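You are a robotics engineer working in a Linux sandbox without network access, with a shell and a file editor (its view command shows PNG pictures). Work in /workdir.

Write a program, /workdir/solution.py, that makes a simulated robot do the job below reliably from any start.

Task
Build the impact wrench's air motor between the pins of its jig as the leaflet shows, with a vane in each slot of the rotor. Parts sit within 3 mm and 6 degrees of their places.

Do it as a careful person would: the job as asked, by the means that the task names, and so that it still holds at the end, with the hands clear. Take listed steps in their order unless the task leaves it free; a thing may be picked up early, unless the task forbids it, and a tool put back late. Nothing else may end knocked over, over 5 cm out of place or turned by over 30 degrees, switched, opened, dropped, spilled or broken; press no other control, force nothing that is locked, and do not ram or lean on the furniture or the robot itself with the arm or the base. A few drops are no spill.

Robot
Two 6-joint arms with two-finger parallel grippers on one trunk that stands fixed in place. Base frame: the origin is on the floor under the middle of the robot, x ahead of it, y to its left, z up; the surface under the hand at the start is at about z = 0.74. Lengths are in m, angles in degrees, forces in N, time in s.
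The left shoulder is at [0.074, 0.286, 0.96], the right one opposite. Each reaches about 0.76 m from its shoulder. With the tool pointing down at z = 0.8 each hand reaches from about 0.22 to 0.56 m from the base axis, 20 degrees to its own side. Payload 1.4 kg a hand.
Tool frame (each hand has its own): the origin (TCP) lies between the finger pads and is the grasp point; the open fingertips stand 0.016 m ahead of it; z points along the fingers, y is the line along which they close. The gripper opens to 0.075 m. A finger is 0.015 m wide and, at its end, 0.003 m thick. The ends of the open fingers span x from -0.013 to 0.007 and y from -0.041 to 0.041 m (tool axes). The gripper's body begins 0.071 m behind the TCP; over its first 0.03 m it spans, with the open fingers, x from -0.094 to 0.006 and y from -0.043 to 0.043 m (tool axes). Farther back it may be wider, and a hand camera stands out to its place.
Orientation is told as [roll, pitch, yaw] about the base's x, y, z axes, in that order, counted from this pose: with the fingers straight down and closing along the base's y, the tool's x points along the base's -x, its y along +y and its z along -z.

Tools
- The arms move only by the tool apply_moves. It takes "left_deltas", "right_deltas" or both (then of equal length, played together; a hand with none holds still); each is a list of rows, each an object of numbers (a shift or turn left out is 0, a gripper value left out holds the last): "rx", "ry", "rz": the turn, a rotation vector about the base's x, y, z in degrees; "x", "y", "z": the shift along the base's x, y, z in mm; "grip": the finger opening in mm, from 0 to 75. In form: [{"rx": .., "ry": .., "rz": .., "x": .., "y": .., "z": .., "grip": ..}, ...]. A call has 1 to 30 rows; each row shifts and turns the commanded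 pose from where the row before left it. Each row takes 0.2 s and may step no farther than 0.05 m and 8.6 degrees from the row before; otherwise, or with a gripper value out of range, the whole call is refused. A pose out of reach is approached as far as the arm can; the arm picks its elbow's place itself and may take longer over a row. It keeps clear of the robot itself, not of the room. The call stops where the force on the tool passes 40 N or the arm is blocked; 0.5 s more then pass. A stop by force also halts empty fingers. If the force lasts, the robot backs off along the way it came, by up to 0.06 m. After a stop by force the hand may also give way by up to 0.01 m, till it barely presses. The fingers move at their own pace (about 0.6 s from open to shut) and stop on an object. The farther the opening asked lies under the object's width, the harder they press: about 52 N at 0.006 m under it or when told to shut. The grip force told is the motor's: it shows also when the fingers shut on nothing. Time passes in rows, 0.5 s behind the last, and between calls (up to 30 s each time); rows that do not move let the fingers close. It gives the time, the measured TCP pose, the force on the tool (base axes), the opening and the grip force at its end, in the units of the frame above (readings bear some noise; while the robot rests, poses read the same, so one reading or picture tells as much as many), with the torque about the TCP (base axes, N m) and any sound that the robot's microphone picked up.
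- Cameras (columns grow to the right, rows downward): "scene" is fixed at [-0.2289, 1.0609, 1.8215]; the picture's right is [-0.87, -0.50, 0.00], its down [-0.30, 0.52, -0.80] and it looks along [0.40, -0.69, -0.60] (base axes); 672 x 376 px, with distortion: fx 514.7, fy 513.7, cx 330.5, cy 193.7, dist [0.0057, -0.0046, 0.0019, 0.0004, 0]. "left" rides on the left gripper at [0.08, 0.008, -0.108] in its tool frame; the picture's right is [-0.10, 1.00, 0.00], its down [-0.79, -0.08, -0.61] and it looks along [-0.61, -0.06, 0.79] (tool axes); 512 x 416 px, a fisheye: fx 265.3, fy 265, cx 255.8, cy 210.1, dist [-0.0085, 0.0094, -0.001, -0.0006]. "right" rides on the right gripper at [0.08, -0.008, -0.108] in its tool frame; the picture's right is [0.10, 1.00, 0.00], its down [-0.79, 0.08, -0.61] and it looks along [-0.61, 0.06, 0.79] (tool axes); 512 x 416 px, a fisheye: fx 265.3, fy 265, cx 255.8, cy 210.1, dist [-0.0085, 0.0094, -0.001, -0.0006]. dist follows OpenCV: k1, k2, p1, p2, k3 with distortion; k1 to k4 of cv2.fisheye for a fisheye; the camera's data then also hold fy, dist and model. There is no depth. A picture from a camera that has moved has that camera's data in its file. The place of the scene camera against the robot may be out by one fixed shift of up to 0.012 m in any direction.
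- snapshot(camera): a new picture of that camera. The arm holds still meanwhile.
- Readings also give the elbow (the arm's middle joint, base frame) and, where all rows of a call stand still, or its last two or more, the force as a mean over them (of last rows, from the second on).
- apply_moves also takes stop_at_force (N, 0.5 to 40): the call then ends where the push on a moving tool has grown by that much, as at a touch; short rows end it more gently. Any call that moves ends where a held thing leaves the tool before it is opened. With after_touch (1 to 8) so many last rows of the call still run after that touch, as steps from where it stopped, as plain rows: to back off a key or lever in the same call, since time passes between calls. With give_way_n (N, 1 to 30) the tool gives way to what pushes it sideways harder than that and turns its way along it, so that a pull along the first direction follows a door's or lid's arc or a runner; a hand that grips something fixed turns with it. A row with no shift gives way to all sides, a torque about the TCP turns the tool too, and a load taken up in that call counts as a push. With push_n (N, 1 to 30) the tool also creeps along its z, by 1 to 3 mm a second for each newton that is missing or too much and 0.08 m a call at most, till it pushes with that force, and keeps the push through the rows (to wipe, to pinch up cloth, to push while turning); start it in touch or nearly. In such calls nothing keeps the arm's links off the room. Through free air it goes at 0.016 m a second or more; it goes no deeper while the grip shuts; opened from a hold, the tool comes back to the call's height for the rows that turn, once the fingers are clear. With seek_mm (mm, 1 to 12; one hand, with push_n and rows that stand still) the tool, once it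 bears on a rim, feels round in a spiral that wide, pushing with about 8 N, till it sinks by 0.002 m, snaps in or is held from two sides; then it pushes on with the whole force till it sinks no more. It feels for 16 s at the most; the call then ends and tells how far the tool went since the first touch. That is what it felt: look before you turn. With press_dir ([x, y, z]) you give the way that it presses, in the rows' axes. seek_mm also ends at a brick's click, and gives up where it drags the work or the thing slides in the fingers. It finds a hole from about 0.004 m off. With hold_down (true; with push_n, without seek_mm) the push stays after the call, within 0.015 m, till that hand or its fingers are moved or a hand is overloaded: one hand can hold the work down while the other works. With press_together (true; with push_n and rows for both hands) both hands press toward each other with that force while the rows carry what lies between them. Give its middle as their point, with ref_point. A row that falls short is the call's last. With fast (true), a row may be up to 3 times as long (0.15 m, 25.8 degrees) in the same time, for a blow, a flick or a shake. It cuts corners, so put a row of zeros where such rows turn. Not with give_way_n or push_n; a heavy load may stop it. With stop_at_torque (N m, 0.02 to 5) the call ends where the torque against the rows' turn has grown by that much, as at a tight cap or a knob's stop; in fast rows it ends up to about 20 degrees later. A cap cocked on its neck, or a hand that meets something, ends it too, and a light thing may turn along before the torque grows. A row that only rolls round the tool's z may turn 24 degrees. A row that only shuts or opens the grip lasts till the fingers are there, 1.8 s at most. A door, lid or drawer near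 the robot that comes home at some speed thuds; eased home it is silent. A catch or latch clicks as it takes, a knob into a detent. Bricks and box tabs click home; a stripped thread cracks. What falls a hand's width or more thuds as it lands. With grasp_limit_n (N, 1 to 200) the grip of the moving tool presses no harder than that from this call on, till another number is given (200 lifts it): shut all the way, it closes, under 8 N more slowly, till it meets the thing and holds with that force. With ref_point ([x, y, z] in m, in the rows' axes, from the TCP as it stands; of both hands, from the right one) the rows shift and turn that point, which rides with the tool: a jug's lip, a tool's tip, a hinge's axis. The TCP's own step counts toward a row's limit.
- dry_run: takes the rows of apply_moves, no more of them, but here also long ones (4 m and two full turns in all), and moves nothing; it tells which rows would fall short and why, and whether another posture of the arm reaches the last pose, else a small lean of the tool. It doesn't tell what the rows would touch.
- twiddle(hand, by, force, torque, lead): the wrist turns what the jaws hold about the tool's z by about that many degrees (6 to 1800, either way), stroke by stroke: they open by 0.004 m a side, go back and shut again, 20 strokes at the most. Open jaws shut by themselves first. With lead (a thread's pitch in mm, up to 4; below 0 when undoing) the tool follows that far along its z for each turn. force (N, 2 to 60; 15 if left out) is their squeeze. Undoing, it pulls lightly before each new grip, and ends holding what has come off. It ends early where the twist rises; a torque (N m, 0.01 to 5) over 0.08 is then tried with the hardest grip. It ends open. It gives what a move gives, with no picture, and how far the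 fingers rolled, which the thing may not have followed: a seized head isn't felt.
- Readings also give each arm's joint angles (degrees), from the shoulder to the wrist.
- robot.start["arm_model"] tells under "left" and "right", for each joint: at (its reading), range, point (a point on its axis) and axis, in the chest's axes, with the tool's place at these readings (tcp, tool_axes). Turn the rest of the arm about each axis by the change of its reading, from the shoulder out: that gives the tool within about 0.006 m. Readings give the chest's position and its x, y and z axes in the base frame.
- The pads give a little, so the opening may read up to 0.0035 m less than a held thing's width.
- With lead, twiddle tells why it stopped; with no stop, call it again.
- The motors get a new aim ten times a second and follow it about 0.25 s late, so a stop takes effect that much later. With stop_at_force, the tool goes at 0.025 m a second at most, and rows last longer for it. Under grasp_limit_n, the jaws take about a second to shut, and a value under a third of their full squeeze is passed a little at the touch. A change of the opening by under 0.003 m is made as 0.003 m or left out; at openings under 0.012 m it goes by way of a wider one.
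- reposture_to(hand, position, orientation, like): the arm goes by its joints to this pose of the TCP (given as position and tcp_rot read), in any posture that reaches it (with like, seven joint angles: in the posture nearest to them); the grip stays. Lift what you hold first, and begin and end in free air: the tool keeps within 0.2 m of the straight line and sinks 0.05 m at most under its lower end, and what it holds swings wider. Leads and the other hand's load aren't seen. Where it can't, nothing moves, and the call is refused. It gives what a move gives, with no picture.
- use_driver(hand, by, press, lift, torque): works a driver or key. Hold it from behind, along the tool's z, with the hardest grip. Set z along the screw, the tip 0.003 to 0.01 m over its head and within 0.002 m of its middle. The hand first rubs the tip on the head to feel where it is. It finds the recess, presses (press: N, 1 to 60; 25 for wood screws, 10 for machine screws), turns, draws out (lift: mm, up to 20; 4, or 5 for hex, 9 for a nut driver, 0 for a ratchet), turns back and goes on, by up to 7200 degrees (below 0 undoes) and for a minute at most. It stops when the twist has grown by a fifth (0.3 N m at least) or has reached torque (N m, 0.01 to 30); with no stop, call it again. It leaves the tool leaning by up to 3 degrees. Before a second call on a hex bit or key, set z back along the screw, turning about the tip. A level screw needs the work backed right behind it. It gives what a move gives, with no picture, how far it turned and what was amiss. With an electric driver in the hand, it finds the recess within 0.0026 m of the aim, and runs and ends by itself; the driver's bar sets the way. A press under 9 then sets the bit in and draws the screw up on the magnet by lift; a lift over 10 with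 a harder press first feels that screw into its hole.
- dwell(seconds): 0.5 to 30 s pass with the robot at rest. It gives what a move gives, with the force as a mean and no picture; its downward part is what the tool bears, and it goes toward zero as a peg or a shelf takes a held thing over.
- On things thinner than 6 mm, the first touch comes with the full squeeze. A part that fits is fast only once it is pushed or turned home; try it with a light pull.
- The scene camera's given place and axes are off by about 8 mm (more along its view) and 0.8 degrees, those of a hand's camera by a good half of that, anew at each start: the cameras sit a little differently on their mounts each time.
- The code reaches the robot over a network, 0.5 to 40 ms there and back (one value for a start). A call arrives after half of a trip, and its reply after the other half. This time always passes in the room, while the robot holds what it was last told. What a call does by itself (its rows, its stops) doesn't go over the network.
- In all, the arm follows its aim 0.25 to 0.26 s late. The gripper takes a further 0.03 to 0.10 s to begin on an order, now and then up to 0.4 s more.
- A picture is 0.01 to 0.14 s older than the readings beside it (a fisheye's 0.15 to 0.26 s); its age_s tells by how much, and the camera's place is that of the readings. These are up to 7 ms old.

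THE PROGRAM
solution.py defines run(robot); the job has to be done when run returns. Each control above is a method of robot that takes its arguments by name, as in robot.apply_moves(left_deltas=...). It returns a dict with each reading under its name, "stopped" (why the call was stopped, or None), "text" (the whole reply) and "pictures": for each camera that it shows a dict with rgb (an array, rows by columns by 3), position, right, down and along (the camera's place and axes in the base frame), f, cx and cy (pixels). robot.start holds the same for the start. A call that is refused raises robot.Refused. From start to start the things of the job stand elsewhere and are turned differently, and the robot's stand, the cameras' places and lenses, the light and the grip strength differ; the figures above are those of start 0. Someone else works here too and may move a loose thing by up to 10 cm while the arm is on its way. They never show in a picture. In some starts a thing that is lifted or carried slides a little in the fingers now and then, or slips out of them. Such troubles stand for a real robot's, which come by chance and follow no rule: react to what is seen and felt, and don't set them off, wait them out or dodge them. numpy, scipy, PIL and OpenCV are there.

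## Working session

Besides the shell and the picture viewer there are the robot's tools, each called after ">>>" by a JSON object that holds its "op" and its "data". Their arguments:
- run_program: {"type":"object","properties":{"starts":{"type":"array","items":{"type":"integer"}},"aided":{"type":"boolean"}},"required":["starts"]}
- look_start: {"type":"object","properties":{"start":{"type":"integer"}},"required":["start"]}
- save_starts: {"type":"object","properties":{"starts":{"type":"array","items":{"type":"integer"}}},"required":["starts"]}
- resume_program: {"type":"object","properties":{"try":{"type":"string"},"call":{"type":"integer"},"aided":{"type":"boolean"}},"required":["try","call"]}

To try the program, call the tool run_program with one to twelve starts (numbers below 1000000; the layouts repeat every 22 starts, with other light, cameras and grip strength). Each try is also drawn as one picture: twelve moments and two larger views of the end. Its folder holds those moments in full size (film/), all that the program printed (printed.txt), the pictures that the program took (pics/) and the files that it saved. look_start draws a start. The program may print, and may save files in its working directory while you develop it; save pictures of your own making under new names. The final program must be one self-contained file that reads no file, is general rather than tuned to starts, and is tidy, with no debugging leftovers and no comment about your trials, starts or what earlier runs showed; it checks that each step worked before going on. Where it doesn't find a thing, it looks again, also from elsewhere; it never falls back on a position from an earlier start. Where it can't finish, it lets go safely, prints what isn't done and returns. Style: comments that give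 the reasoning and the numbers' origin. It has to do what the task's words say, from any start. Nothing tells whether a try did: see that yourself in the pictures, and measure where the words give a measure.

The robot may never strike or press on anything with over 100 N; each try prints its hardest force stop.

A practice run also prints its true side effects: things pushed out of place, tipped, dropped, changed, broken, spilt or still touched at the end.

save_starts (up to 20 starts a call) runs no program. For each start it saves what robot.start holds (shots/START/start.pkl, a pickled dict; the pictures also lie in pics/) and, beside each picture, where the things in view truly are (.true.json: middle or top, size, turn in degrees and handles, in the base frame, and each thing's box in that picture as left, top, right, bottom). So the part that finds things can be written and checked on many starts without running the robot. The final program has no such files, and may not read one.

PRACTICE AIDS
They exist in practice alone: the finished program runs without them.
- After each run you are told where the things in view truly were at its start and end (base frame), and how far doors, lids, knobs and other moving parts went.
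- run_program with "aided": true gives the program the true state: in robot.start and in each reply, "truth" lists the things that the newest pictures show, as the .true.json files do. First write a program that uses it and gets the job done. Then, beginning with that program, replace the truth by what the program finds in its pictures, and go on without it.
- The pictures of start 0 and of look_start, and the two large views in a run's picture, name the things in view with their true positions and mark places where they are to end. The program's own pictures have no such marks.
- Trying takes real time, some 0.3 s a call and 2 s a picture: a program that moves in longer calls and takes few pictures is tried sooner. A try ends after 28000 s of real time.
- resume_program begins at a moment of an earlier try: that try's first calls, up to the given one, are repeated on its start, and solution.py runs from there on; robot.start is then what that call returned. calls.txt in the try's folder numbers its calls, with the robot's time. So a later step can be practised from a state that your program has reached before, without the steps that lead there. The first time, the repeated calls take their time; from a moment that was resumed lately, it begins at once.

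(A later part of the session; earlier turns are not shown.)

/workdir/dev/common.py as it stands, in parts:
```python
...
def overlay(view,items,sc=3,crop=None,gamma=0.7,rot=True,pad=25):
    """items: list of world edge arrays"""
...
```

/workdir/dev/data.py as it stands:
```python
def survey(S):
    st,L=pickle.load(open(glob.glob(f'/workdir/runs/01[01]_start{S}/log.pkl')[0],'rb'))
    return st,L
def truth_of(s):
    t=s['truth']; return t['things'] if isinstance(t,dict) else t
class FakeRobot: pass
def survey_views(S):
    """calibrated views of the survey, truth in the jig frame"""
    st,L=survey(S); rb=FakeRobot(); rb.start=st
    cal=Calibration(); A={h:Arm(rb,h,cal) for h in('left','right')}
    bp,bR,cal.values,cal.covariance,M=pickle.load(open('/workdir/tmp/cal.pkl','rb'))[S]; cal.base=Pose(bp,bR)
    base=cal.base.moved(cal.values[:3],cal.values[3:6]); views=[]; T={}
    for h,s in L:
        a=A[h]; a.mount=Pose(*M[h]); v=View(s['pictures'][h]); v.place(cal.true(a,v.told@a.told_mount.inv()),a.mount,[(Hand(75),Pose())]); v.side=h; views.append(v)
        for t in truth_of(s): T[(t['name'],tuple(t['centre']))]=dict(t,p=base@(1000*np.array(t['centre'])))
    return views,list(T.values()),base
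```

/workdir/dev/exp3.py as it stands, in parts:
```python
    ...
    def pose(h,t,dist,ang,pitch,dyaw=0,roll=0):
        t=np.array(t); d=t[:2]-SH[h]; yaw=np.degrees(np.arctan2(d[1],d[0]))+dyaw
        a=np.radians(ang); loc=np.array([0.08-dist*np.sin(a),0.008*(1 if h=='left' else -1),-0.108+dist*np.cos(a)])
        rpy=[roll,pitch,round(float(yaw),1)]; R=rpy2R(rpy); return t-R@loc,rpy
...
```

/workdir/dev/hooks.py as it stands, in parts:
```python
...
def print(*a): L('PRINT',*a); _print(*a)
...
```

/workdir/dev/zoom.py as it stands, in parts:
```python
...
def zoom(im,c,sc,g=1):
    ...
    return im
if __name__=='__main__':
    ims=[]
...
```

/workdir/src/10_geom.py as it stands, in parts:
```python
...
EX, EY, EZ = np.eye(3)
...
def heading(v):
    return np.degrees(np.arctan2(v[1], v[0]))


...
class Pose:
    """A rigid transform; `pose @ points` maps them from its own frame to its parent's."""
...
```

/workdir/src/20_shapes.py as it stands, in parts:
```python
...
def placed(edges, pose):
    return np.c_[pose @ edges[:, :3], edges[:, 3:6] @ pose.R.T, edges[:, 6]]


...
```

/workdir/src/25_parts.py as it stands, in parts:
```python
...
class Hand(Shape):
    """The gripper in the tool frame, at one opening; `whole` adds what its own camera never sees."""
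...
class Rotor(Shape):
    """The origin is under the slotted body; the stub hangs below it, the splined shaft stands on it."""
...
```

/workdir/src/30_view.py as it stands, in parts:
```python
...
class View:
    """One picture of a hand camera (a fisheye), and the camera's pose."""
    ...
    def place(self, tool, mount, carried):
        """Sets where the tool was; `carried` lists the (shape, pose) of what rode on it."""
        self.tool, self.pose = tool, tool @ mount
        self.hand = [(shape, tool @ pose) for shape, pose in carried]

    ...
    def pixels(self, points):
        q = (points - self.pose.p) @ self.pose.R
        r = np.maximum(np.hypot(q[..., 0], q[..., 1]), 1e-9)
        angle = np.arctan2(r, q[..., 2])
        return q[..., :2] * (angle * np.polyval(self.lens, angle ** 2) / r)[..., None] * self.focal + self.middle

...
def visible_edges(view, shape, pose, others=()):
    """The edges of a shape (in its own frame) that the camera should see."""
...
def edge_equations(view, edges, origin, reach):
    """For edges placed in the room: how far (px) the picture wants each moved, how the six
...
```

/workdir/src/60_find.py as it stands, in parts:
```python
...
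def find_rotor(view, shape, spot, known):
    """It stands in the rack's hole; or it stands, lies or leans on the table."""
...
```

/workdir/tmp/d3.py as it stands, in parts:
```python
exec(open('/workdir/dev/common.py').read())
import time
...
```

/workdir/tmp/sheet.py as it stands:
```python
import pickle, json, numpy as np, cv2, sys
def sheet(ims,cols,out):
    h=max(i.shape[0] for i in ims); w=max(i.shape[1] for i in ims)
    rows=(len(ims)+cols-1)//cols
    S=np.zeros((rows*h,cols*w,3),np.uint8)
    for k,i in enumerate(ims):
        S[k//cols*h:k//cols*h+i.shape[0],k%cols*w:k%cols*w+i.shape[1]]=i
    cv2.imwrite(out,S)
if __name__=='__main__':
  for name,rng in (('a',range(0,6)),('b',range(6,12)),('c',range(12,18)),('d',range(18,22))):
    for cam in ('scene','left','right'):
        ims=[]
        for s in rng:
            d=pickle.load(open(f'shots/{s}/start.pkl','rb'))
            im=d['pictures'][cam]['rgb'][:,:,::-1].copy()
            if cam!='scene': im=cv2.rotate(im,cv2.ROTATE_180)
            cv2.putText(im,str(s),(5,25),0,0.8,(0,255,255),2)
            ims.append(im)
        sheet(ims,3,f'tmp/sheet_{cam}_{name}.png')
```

>>> {"op": "run_program", "data": {"starts": [7,9,14,17,18]}}

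```text
start 7: the program ran to its end; ended at 88 s after 44 calls; force stops 0; side effects: none; picture: runs/012_start7/film.png
truly, at the start (base frame, m): black end plate middle [0.434, 0.062, 0.746], turned 62.0 degrees; motor cylinder middle [0.385, -0.106, 0.76], turned 159.0 degrees; slotted rotor middle [0.642, -0.142, 0.767], turned -37.0 degrees; bronze end plate middle [0.592, 0.179, 0.746], turned 27.0 degrees; fibre vane middle [0.453, -0.105, 0.764], turned -90.0 degrees; fibre vane middle [0.498, -0.105, 0.764], turned -90.0 degrees; fibre vane middle [0.453, -0.14, 0.764], turned -90.0 degrees; fibre vane middle [0.498, -0.14, 0.764], turned -90.0 degrees; fibre vane middle [0.453, -0.175, 0.764], turned -90.0 degrees; fibre vane middle [0.498, -0.175, 0.764], turned -90.0 degrees; chisel grease pot middle [0.396, -0.337, 0.76], turned -90.0 degrees; care kit tray middle [0.231, -0.432, 0.752], turned -90.0 degrees; spare motor brush middle [0.471, -0.377, 0.754], turned -90.0 degrees; red pot lid middle [0.398, -0.428, 0.745], turned 90.0 degrees; vane rack middle [0.516, -0.14, 0.749], turned -90.0 degrees; spare motor brush middle [0.471, -0.437, 0.754], turned -90.0 degrees
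truly, at the end (base frame, m): black end plate middle [0.434, 0.062, 0.746], turned 62.0 degrees; motor cylinder middle [0.385, -0.106, 0.76], turned 159.0 degrees; slotted rotor middle [0.642, -0.142, 0.767], turned -37.0 degrees; bronze end plate middle [0.592, 0.179, 0.746], turned 27.0 degrees; fibre vane middle [0.453, -0.105, 0.764], turned -90.0 degrees; fibre vane middle [0.498, -0.105, 0.764], turned -90.0 degrees; fibre vane middle [0.453, -0.14, 0.764], turned -90.0 degrees; fibre vane middle [0.498, -0.14, 0.764], turned -90.0 degrees; fibre vane middle [0.453, -0.175, 0.764], turned -90.0 degrees; fibre vane middle [0.498, -0.175, 0.764], turned -90.0 degrees; vane rack middle [0.516, -0.14, 0.749], turned -90.0 degrees; air motor leaflet middle [0.751, 0.006, 0.873], turned -89.0 degrees; steel planet gear middle [0.416, 0.406, 0.746], turned -90.0 degrees; steel planet gear middle [0.416, 0.354, 0.746], turned -90.0 degrees; spare motor brush middle [0.471, -0.377, 0.754], turned -90.0 degrees; chisel grease pot middle [0.396, -0.337, 0.76], turned -90.0 degrees

start 9: the program ran to its end; ended at 72 s after 41 calls; force stops 0; side effects: none; picture: runs/012_start9/film.png
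truly, at the start (base frame, m): black end plate middle [0.387, 0.239, 0.746], turned -80.0 degrees; motor cylinder middle [0.516, 0.159, 0.76], turned 85.0 degrees; slotted rotor middle [0.565, -0.124, 0.776], turned 24.0 degrees; bronze end plate middle [0.35, -0.019, 0.746], turned -115.0 degrees; fibre vane middle [0.363, -0.13, 0.764], turned -92.0 degrees; fibre vane middle [0.408, -0.131, 0.764], turned -92.0 degrees; fibre vane middle [0.362, -0.165, 0.764], turned -92.0 degrees; fibre vane middle [0.407, -0.166, 0.764], turned -92.0 degrees; fibre vane middle [0.361, -0.2, 0.764], turned -92.0 degrees; fibre vane middle [0.406, -0.201, 0.764], turned -92.0 degrees; vane rack middle [0.425, -0.167, 0.749], turned -92.0 degrees; chisel grease pot middle [0.346, -0.337, 0.76], turned -90.0 degrees; spare motor brush middle [0.421, -0.377, 0.754], turned -90.0 degrees; red pot lid middle [0.348, -0.428, 0.745], turned 90.0 degrees; spare motor brush middle [0.421, -0.437, 0.754], turned -90.0 degrees; care kit tray middle [0.181, -0.432, 0.752], turned -90.0 degrees
truly, at the end (base frame, m): black end plate middle [0.387, 0.239, 0.746], turned -80.0 degrees; motor cylinder middle [0.516, 0.159, 0.76], turned 85.0 degrees; slotted rotor middle [0.565, -0.124, 0.776], turned 24.0 degrees; bronze end plate middle [0.35, -0.019, 0.746], turned -115.0 degrees; fibre vane middle [0.363, -0.13, 0.764], turned -92.0 degrees; fibre vane middle [0.408, -0.131, 0.764], turned -92.0 degrees; fibre vane middle [0.362, -0.165, 0.764], turned -92.0 degrees; fibre vane middle [0.407, -0.166, 0.764], turned -92.0 degrees; fibre vane middle [0.361, -0.2, 0.764], turned -92.0 degrees; fibre vane middle [0.406, -0.201, 0.764], turned -92.0 degrees; vane rack middle [0.425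, -0.167, 0.749], turned -92.0 degrees; air motor leaflet middle [0.698, 0.005, 0.873], turned -90.0 degrees; steel planet gear middle [0.366, 0.406, 0.746], turned -90.0 degrees; steel planet gear middle [0.366, 0.354, 0.746], turned -90.0 degrees; small ball bearing middle [0.421, 0.405, 0.744], turned -90.0 degrees; bronze planet gear middle [0.421, 0.453, 0.745], turned -90.0 degrees

start 14: the program ran to its end; ended at 70 s after 38 calls; force stops 0; side effects: none; picture: runs/012_start14/film.png
truly, at the start (base frame, m): black end plate middle [0.432, 0.063, 0.746], turned -136.0 degrees; motor cylinder middle [0.44, 0.189, 0.76], turned 153.0 degrees; slotted rotor middle [0.622, -0.148, 0.758], turned 87.0 degrees; bronze end plate middle [0.595, 0.113, 0.746], turned -62.0 degrees; fibre vane middle [0.418, -0.088, 0.764], turned -92.0 degrees; fibre vane middle [0.463, -0.09, 0.764], turned -92.0 degrees; fibre vane middle [0.417, -0.123, 0.764], turned -92.0 degrees; fibre vane middle [0.462, -0.125, 0.764], turned -92.0 degrees; fibre vane middle [0.415, -0.158, 0.764], turned -92.0 degrees; fibre vane middle [0.46, -0.16, 0.764], turned -92.0 degrees; chisel grease pot middle [0.396, -0.337, 0.76], turned -90.0 degrees; vane rack middle [0.48, -0.126, 0.749], turned -92.0 degrees; spare motor brush middle [0.471, -0.377, 0.754], turned -90.0 degrees; care kit tray middle [0.231, -0.432, 0.752], turned -90.0 degrees; red pot lid middle [0.398, -0.428, 0.745], turned 90.0 degrees; spare motor brush middle [0.471, -0.437, 0.754], turned -90.0 degrees
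truly, at the end (base frame, m): black end plate middle [0.432, 0.063, 0.746], turned -136.0 degrees; motor cylinder middle [0.44, 0.189, 0.76], turned 153.0 degrees; slotted rotor middle [0.622, -0.148, 0.758], turned 87.0 degrees; bronze end plate middle [0.595, 0.113, 0.746], turned -62.0 degrees; fibre vane middle [0.418, -0.088, 0.764], turned -92.0 degrees; fibre vane middle [0.463, -0.09, 0.764], turned -92.0 degrees; fibre vane middle [0.417, -0.123, 0.764], turned -92.0 degrees; fibre vane middle [0.462, -0.125, 0.764], turned -92.0 degrees; fibre vane middle [0.415, -0.158, 0.764], turned -92.0 degrees; fibre vane middle [0.46, -0.16, 0.764], turned -92.0 degrees; vane rack middle [0.48, -0.126, 0.749], turned -92.0 degrees; air motor leaflet middle [0.75, 0.006, 0.873], turned -89.0 degrees; spare motor brush middle [0.471, -0.377, 0.754], turned -90.0 degrees; steel planet gear middle [0.416, 0.406, 0.746], turned -90.0 degrees; steel planet gear middle [0.416, 0.354, 0.746], turned -90.0 degrees; steel planet gear middle [0.416, 0.458, 0.746], turned -90.0 degrees

start 17: the program ran to its end; ended at 84 s after 39 calls; force stops 0; side effects: none; picture: runs/012_start17/film.png
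truly, at the start (base frame, m): black end plate middle [0.447, 0.164, 0.746], turned -135.0 degrees; motor cylinder middle [0.458, 0.265, 0.76], turned 7.0 degrees; slotted rotor middle [0.583, -0.098, 0.762], turned -102.0 degrees; bronze end plate middle [0.393, 0.047, 0.746], turned -54.0 degrees; fibre vane middle [0.391, -0.06, 0.764], turned -94.0 degrees; fibre vane middle [0.436, -0.063, 0.764], turned -94.0 degrees; fibre vane middle [0.389, -0.094, 0.764], turned -94.0 degrees; fibre vane middle [0.434, -0.098, 0.764], turned -94.0 degrees; fibre vane middle [0.386, -0.129, 0.764], turned -94.0 degrees; fibre vane middle [0.431, -0.133, 0.764], turned -94.0 degrees; vane rack middle [0.452, -0.099, 0.749], turned -94.0 degrees; chisel grease pot middle [0.346, -0.287, 0.76], turned -90.0 degrees; spare motor brush middle [0.421, -0.327, 0.754], turned -90.0 degrees; red pot lid middle [0.348, -0.377, 0.745], turned 90.0 degrees; care kit tray middle [0.181, -0.382, 0.752], turned -90.0 degrees; spare motor brush middle [0.421, -0.387, 0.754], turned -90.0 degrees
truly, at the end (base frame, m): black end plate middle [0.447, 0.164, 0.746], turned -135.0 degrees; motor cylinder middle [0.458, 0.265, 0.76], turned 7.0 degrees; slotted rotor middle [0.583, -0.098, 0.762], turned -102.0 degrees; bronze end plate middle [0.393, 0.047, 0.746], turned -54.0 degrees; fibre vane middle [0.391, -0.06, 0.764], turned -94.0 degrees; fibre vane middle [0.436, -0.063, 0.764], turned -94.0 degrees; fibre vane middle [0.389, -0.094, 0.764], turned -94.0 degrees; fibre vane middle [0.434, -0.098, 0.764], turned -94.0 degrees; fibre vane middle [0.386, -0.129, 0.764], turned -94.0 degrees; fibre vane middle [0.431, -0.133, 0.764], turned -94.0 degrees; motor pinion middle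 [0.546, 0.398, 0.772], turned -90.0 degrees; steel planet gear middle [0.366, 0.404, 0.746], turned -90.0 degrees; black planet carrier middle [0.546, 0.462, 0.773], turned -90.0 degrees; small ball bearing middle [0.421, 0.455, 0.744], turned -90.0 degrees; small oil bottle middle [0.346, -0.457, 0.783], turned -90.0 degrees; shaft rack middle [0.546, 0.47, 0.753], turned -90.0 degrees
the rotor is not to be found
Traceback (most recent call last):
  File "solution.py", line 1284, in run
    try: _run(Spy(robot))
         ~~~~^^^^^^^^^^^^
  File "solution.py", line 1222, in run
    spot=b.rotor.pose@(EZ*20)
         ~~~~~~~~~~~~^^~~~~~~
ValueError: matmul: Input operand 0 does not have enough dimensions (has 0, gufunc core with signature (n?,k),(k,m?)->(n?,m?) requires 1)

start 18: the program ran to its end; ended at 106 s after 52 calls; force stops 0; side effects: none; picture: runs/012_start18/film.png
truly, at the start (base frame, m): black end plate middle [0.384, 0.111, 0.746], turned 101.0 degrees; motor cylinder middle [0.493, 0.127, 0.76], turned -112.0 degrees; slotted rotor middle [0.548, -0.147, 0.758], turned -123.0 degrees; bronze end plate middle [0.391, 0.025, 0.746], turned -100.0 degrees; fibre vane middle [0.371, -0.062, 0.764], turned -110.0 degrees; fibre vane middle [0.414, -0.078, 0.764], turned -110.0 degrees; fibre vane middle [0.359, -0.095, 0.764], turned -110.0 degrees; fibre vane middle [0.402, -0.111, 0.764], turned -110.0 degrees; fibre vane middle [0.347, -0.128, 0.764], turned -110.0 degrees; fibre vane middle [0.39, -0.143, 0.764], turned -110.0 degrees; vane rack middle [0.419, -0.117, 0.749], turned -110.0 degrees; chisel grease pot middle [0.346, -0.337, 0.76], turned -90.0 degrees; steel planet gear middle [0.366, 0.354, 0.746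], turned -90.0 degrees; spare motor brush middle [0.421, -0.377, 0.754], turned -90.0 degrees; care kit tray middle [0.181, -0.432, 0.752], turned -90.0 degrees; red pot lid middle [0.348, -0.427, 0.745], turned 90.0 degrees
truly, at the end (base frame, m): black end plate middle [0.384, 0.111, 0.746], turned 101.0 degrees; motor cylinder middle [0.493, 0.127, 0.76], turned -112.0 degrees; slotted rotor middle [0.548, -0.147, 0.758], turned -123.0 degrees; bronze end plate middle [0.391, 0.025, 0.746], turned -100.0 degrees; fibre vane middle [0.371, -0.062, 0.764], turned -110.0 degrees; fibre vane middle [0.414, -0.078, 0.764], turned -110.0 degrees; fibre vane middle [0.359, -0.095, 0.764], turned -110.0 degrees; fibre vane middle [0.402, -0.111, 0.764], turned -110.0 degrees; fibre vane middle [0.347, -0.128, 0.764], turned -110.0 degrees; fibre vane middle [0.39, -0.143, 0.764], turned -110.0 degrees; vane rack middle [0.419, -0.117, 0.749], turned -110.0 degrees; air motor leaflet middle [0.686, 0.04, 0.873], turned -93.0 degrees; steel planet gear middle [0.366, 0.406, 0.746], turned -90.0 degrees; steel planet gear middle [0.366, 0.354, 0.746], turned -90.0 degrees; steel planet gear middle [0.366, 0.458, 0.746], turned -90.0 degrees; spare motor brush middle [0.421, -0.377, 0.754], turned -90.0 degrees
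```

```bash
cd /workdir && cat > dev/show.py <<'E'
# show.py run cols size which [zoom] : overlays of looks. which: comma list of call numbers or a:b ; zoom: class name to crop round
exec(open('/workdir/dev/common.py').read())
def load_view(rec):
    v=View(rec['pic']); T=[(globals()[n](),Pose(*p) if p else None,Pose(*g) if g else None) for n,p,g in rec['things']]
    v.place(Pose(*rec['tool']),Pose(*rec['mount']),[(Hand(rec['opening']),Pose())]+[(s,g) for s,p,g in T if g]); v.T=T
    return v
def draw(v,size,zoom=None,marks=True):
    items=[]; crop=[0,0,512,416]; hand=v.hand; known=[(s,p) for s,p,g in v.T if p and not g]; pts=[]
    for s,p,g in v.T:
        if g: v.hand=hand[:1]; e=placed(visible_edges(v,s,v.tool@g,known),v.tool@g); v.hand=hand
        elif p: e=placed(visible_edges(v,s,p,[k for k in known if k[0] is not s]),p)
        else: continue
        if len(e):
            items.append(e)
            if zoom and (type(s).__name__ in zoom.split('+') or 'held' in zoom and g): pts.append(v.pixels(e[:,:3]))
    if zoom and zoom[0].isdigit(): crop=[int(x) for x in zoom.split(',')]
    elif pts:
        a=np.vstack(pts); c=(a.min(0)+a.max(0))/2; r=np.ptp(a,axis=0).max()/2+15
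        crop=[*np.maximum(c-r,0).astype(int),*np.minimum(c+r,[512,416]).astype(int)]
    return overlay(v,items if marks else [],size,crop)
if __name__=='__main__':
    ims=[]
    for run in sys.argv[1].split(','):
        V=pickle.load(open(glob.glob(f'/workdir/runs/*{run}/views.pkl')[-1],'rb')); w=sys.argv[4]
        ns=[n for n in V if int(w.split(':')[0])<=n<=int(w.split(':')[1])] if ':' in w else [int(x) for x in w.split(',')]
        for n in ns:
            im=draw(load_view(V[n]),int(sys.argv[3]),sys.argv[5] if len(sys.argv)>5 and sys.argv[5]!='-' else None,len(sys.argv)<7); cv2.putText(im,f'{run[-6:]}:{n}',(4,14),0,.5,(0,255,255),1); ims.append(im)
    sheet(ims,int(sys.argv[2]),'/workdir/tmp/a.png')
E
for s in 7 9 14 17 18; do grep -v "^ " runs/012_start$s/log.txt | cut -c1-130 | tail -n +5 | grep -v "^\[.*look" ; done; python dev/show.py 012_start7,012_start9,012_start14,012_start17,012_start18 5 380 0:999 Rotor
```

```text
[26] find cylinder True [-165.1 -113.8   -2.1] y158.1 t0.6 cpu 17
[38] find rotor True [  71.8 -145.9   11.2] y-20.1 t61.5 cpu 35
[44] cpu 35
[26] find cylinder True [ 15.9 155.4  -3.1] y84.0 t0.5 cpu 14
[29] find rotor True [  65.  -129.3    8. ] y23.7 t0.6 cpu 20
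[41] cpu 21
[26] find cylinder True [-111.8  184.    -1.9] y152.9 t0.5 cpu 17
[29] find rotor True [  48.7 -151.4   12.6] y-28.9 t89.2 cpu 24
[38] cpu 25
[26] find cylinder True [-41.5 210.5  -4.5] y5.9 t0.3 cpu 16
[39] find rotor False  cpu 37
[39] PRINT the rotor is not to be found
[39] Traceback (most recent call last):
ValueError: matmul: Input operand 0 does not have enough dimensions (has 0, gufunc core with signature (n?,k),(k,m?)->(n?,m?) requ

[39] cpu 37
[26] find cylinder True [ -7.4 122.   -2.6] y-110.7 t0.5 cpu 17
[39] find rotor True [  27.5 -139.3   12.9] y-33.5 t90.6 cpu 35
[52] cpu 36
```

View /workdir/tmp/a.png

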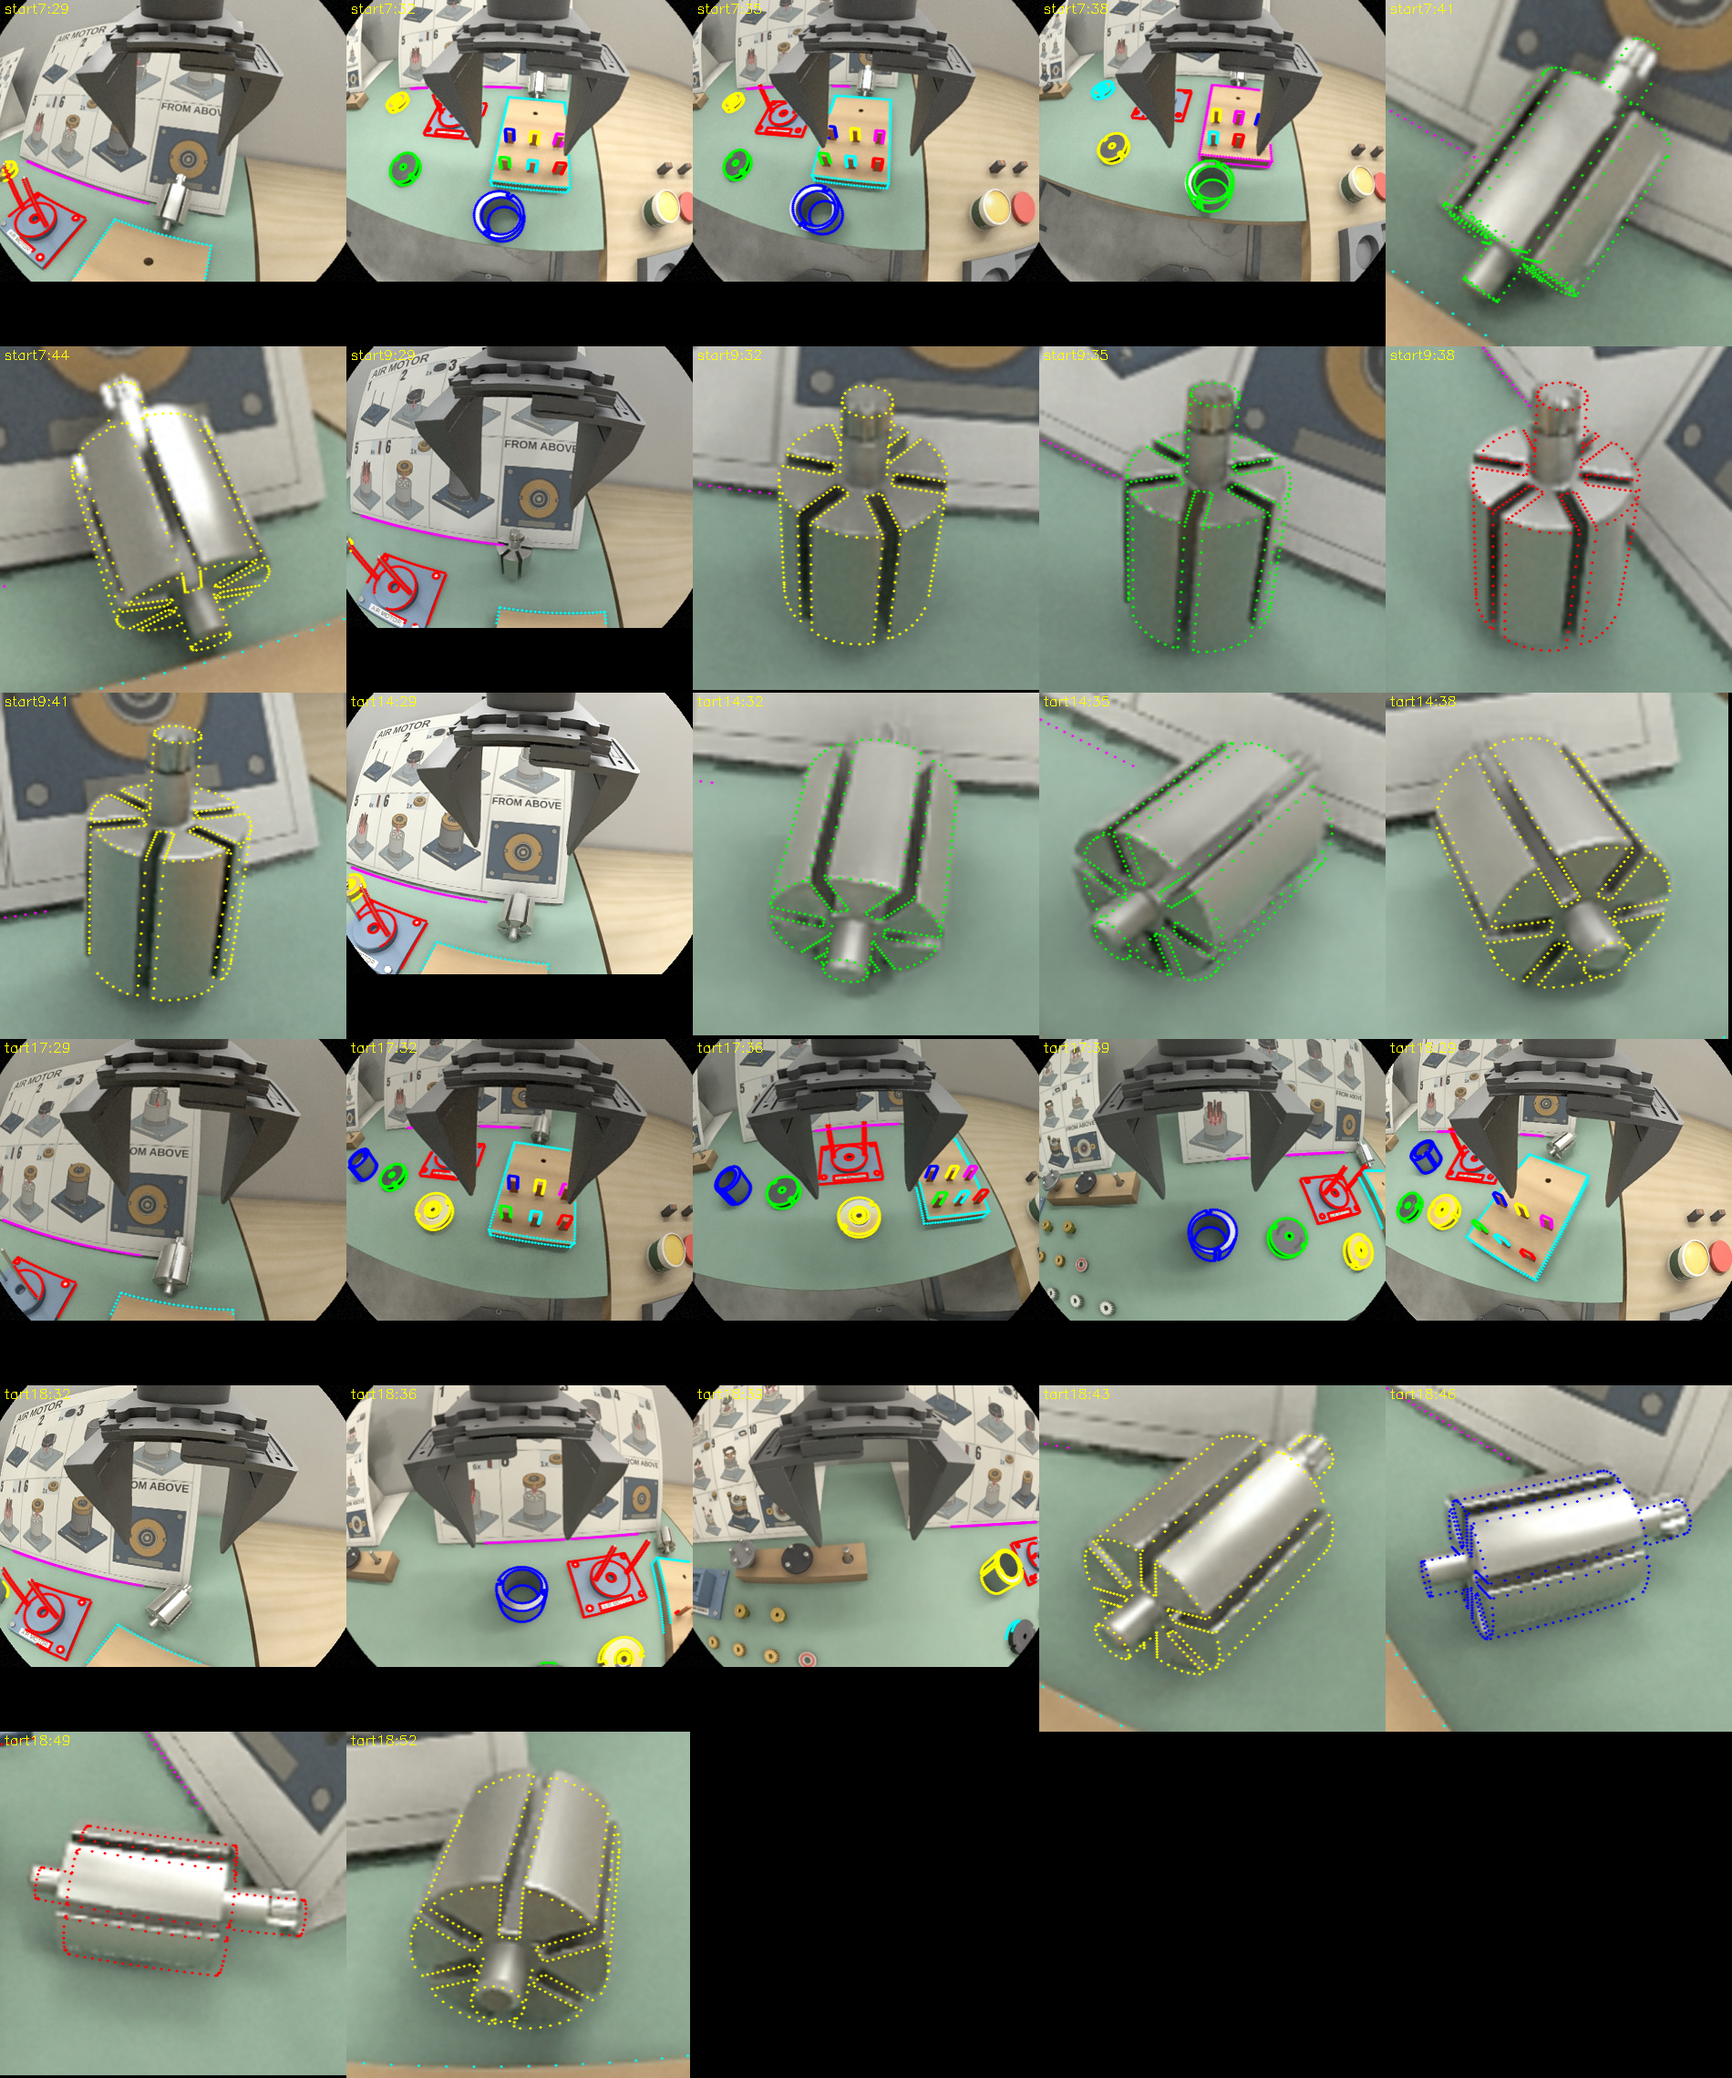

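```bash
cd /workdir && cat > tmp/r1.py <<'E'
import sys; sys.argv=sys.argv[:1]+['x']+sys.argv[1:]; __name__='x'
exec(open('/workdir/dev/show.py').read())
import time
REF={7:(71.8,-145.9,11.2),9:(65,-129,8),14:(48.7,-151,12.6),17:(64,-150,16),18:(27.5,-139,13)}
MID={7:(89,-146),9:(65,-129),14:(68,-152),17:(80,-152),18:(45,-149)}
ims=[]
for S,ns in ((7,(29,41,44)),(9,(29,)),(14,(29,35,38)),(17,(29,)),(18,(32,46,49,52))):
    V=pickle.load(open(f'runs/012_start{S}/views.pkl','rb'))
    for n in ns:
        v=load_view(V[n]); known=[(s,p) for s,p,g in v.T if p and not isinstance(s,Rotor)]; sh=Rotor(); t0=time.time()
        for d in ((-18,0),(0,6)):
            f=find_rotor(v,sh,Pose(np.r_[np.array(MID[S])+d,0]),known)
            print(S,n,'%.2f/%d'%(f.score,f.count),f.pose@(EZ*20),'tilt %.0f way %.0f'%(f.pose.tilt,heading(f.pose.R[:,2])),end=' | ')
        print('%.1fs'%(time.time()-t0))
        ims.append(overlay(v,[placed(visible_edges(v,sh,f.pose),f.pose)],260,pad=12))
sheet(ims,6,'tmp/a.png')
E
export OMP_NUM_THREADS=1 OPENBLAS_NUM_THREADS=1; python tmp/r1.py
```

```text
7 29 0.47/321 [  89.32 -146.49   20.82] tilt 62 way -2 | 7 29 0.47/320 [  89.46 -146.45   20.69] tilt 62 way -2 | 7.4s
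7 41 0.33/322 [  84.83 -152.2    22.23] tilt 65 way -2 | 7 41 0.46/326 [  87.16 -145.82   21.83] tilt 62 way -1 | 7.8s
7 44 0.32/284 [  77.02 -161.71   29.56] tilt 67 way 138 | 7 44 0.48/323 [  89.9  -146.34   21.78] tilt 62 way -1 | 7.8s
9 29 0.77/303 [  64.75 -129.35   28.02] tilt 1 way -171 | 9 29 0.77/303 [  64.76 -129.35   28.01] tilt 1 way -171 | 6.7s
14 29 0.66/300 [  68.65 -152.43   12.83] tilt 89 way -3 | 14 29 0.66/300 [  68.63 -152.42   12.85] tilt 89 way -3 | 6.7s
14 35 0.45/309 [  59.73 -156.81   20.3 ] tilt 93 way -1 | 14 35 0.59/311 [  67.93 -150.41   13.27] tilt 90 way -3 | 7.0s
14 38 0.38/303 [  63.8  -146.77   17.6 ] tilt 91 way -3 | 14 38 0.64/298 [  67.49 -150.97   15.09] tilt 90 way -2 | 7.1s
17 29 0.41/301 [  77.19 -152.73   15.02] tilt 95 way 175 | 17 29 0.46/325 [  78.36 -153.21   17.87] tilt 85 way -5 | 6.2s
18 32 0.39/326 [  38.46 -152.53   23.85] tilt 89 way -31 | 18 32 0.53/324 [  44.5  -150.15   12.1 ] tilt 91 way -33 | 6.3s
18 46 0.44/334 [  41.64 -152.25   15.01] tilt 91 way -31 | 18 46 0.53/327 [  45.2  -148.2    13.48] tilt 90 way -32 | 7.2s
18 49 0.43/206 [  39.24 -154.69   15.37] tilt 89 way 148 | 18 49 0.65/209 [  43.02 -147.94   14.01] tilt 90 way -33 | 6.9s
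18 52 0.37/300 [  41.   -148.01   15.61] tilt 96 way 147 | 18 52 0.64/299 [  44.82 -150.53   14.15] tilt 90 way -33 | 7.3s
```

```bash
cd /workdir && cat > tmp/r2.py <<'E'
import sys; sys.argv=sys.argv[:1]+['x']+sys.argv[1:]; __name__='x'
exec(open('/workdir/dev/show.py').read())
MID={7:(89,-146),9:(65,-129),14:(68,-152),17:(80,-152),18:(45,-149)}
a=[];b=[]
for S,n in ((7,29),(17,29),(18,32),(18,49)):
    V=pickle.load(open(f'runs/012_start{S}/views.pkl','rb'))
    v=load_view(V[n]); known=[(s,p) for s,p,g in v.T if p and not isinstance(s,Rotor)]; sh=Rotor()
    f=find_rotor(v,sh,Pose(np.r_[np.array(MID[S]),0]),known); e=placed(visible_edges(v,sh,f.pose),f.pose)
    off,rows,clear=edge_equations(v,e,f.pose.p,1.2); good=clear*np.exp(-.5*(off/.6)**2)>.4
    p=v.pixels(e[:,:3]); c=(p.min(0)+p.max(0))/2; r=np.ptp(p,axis=0).max()/2+6; crop=[*(c-r).astype(int),*(c+r).astype(int)]
    a.append(overlay(v,[],400,crop,gamma=1)); b.append(overlay(v,[e[~good],e[:0],e[:0],e[:0],e[good]],400,crop,gamma=1))
sheet(a+b,4,'tmp/a.png')
E
python tmp/r2.py
```

```text
(no output)
```

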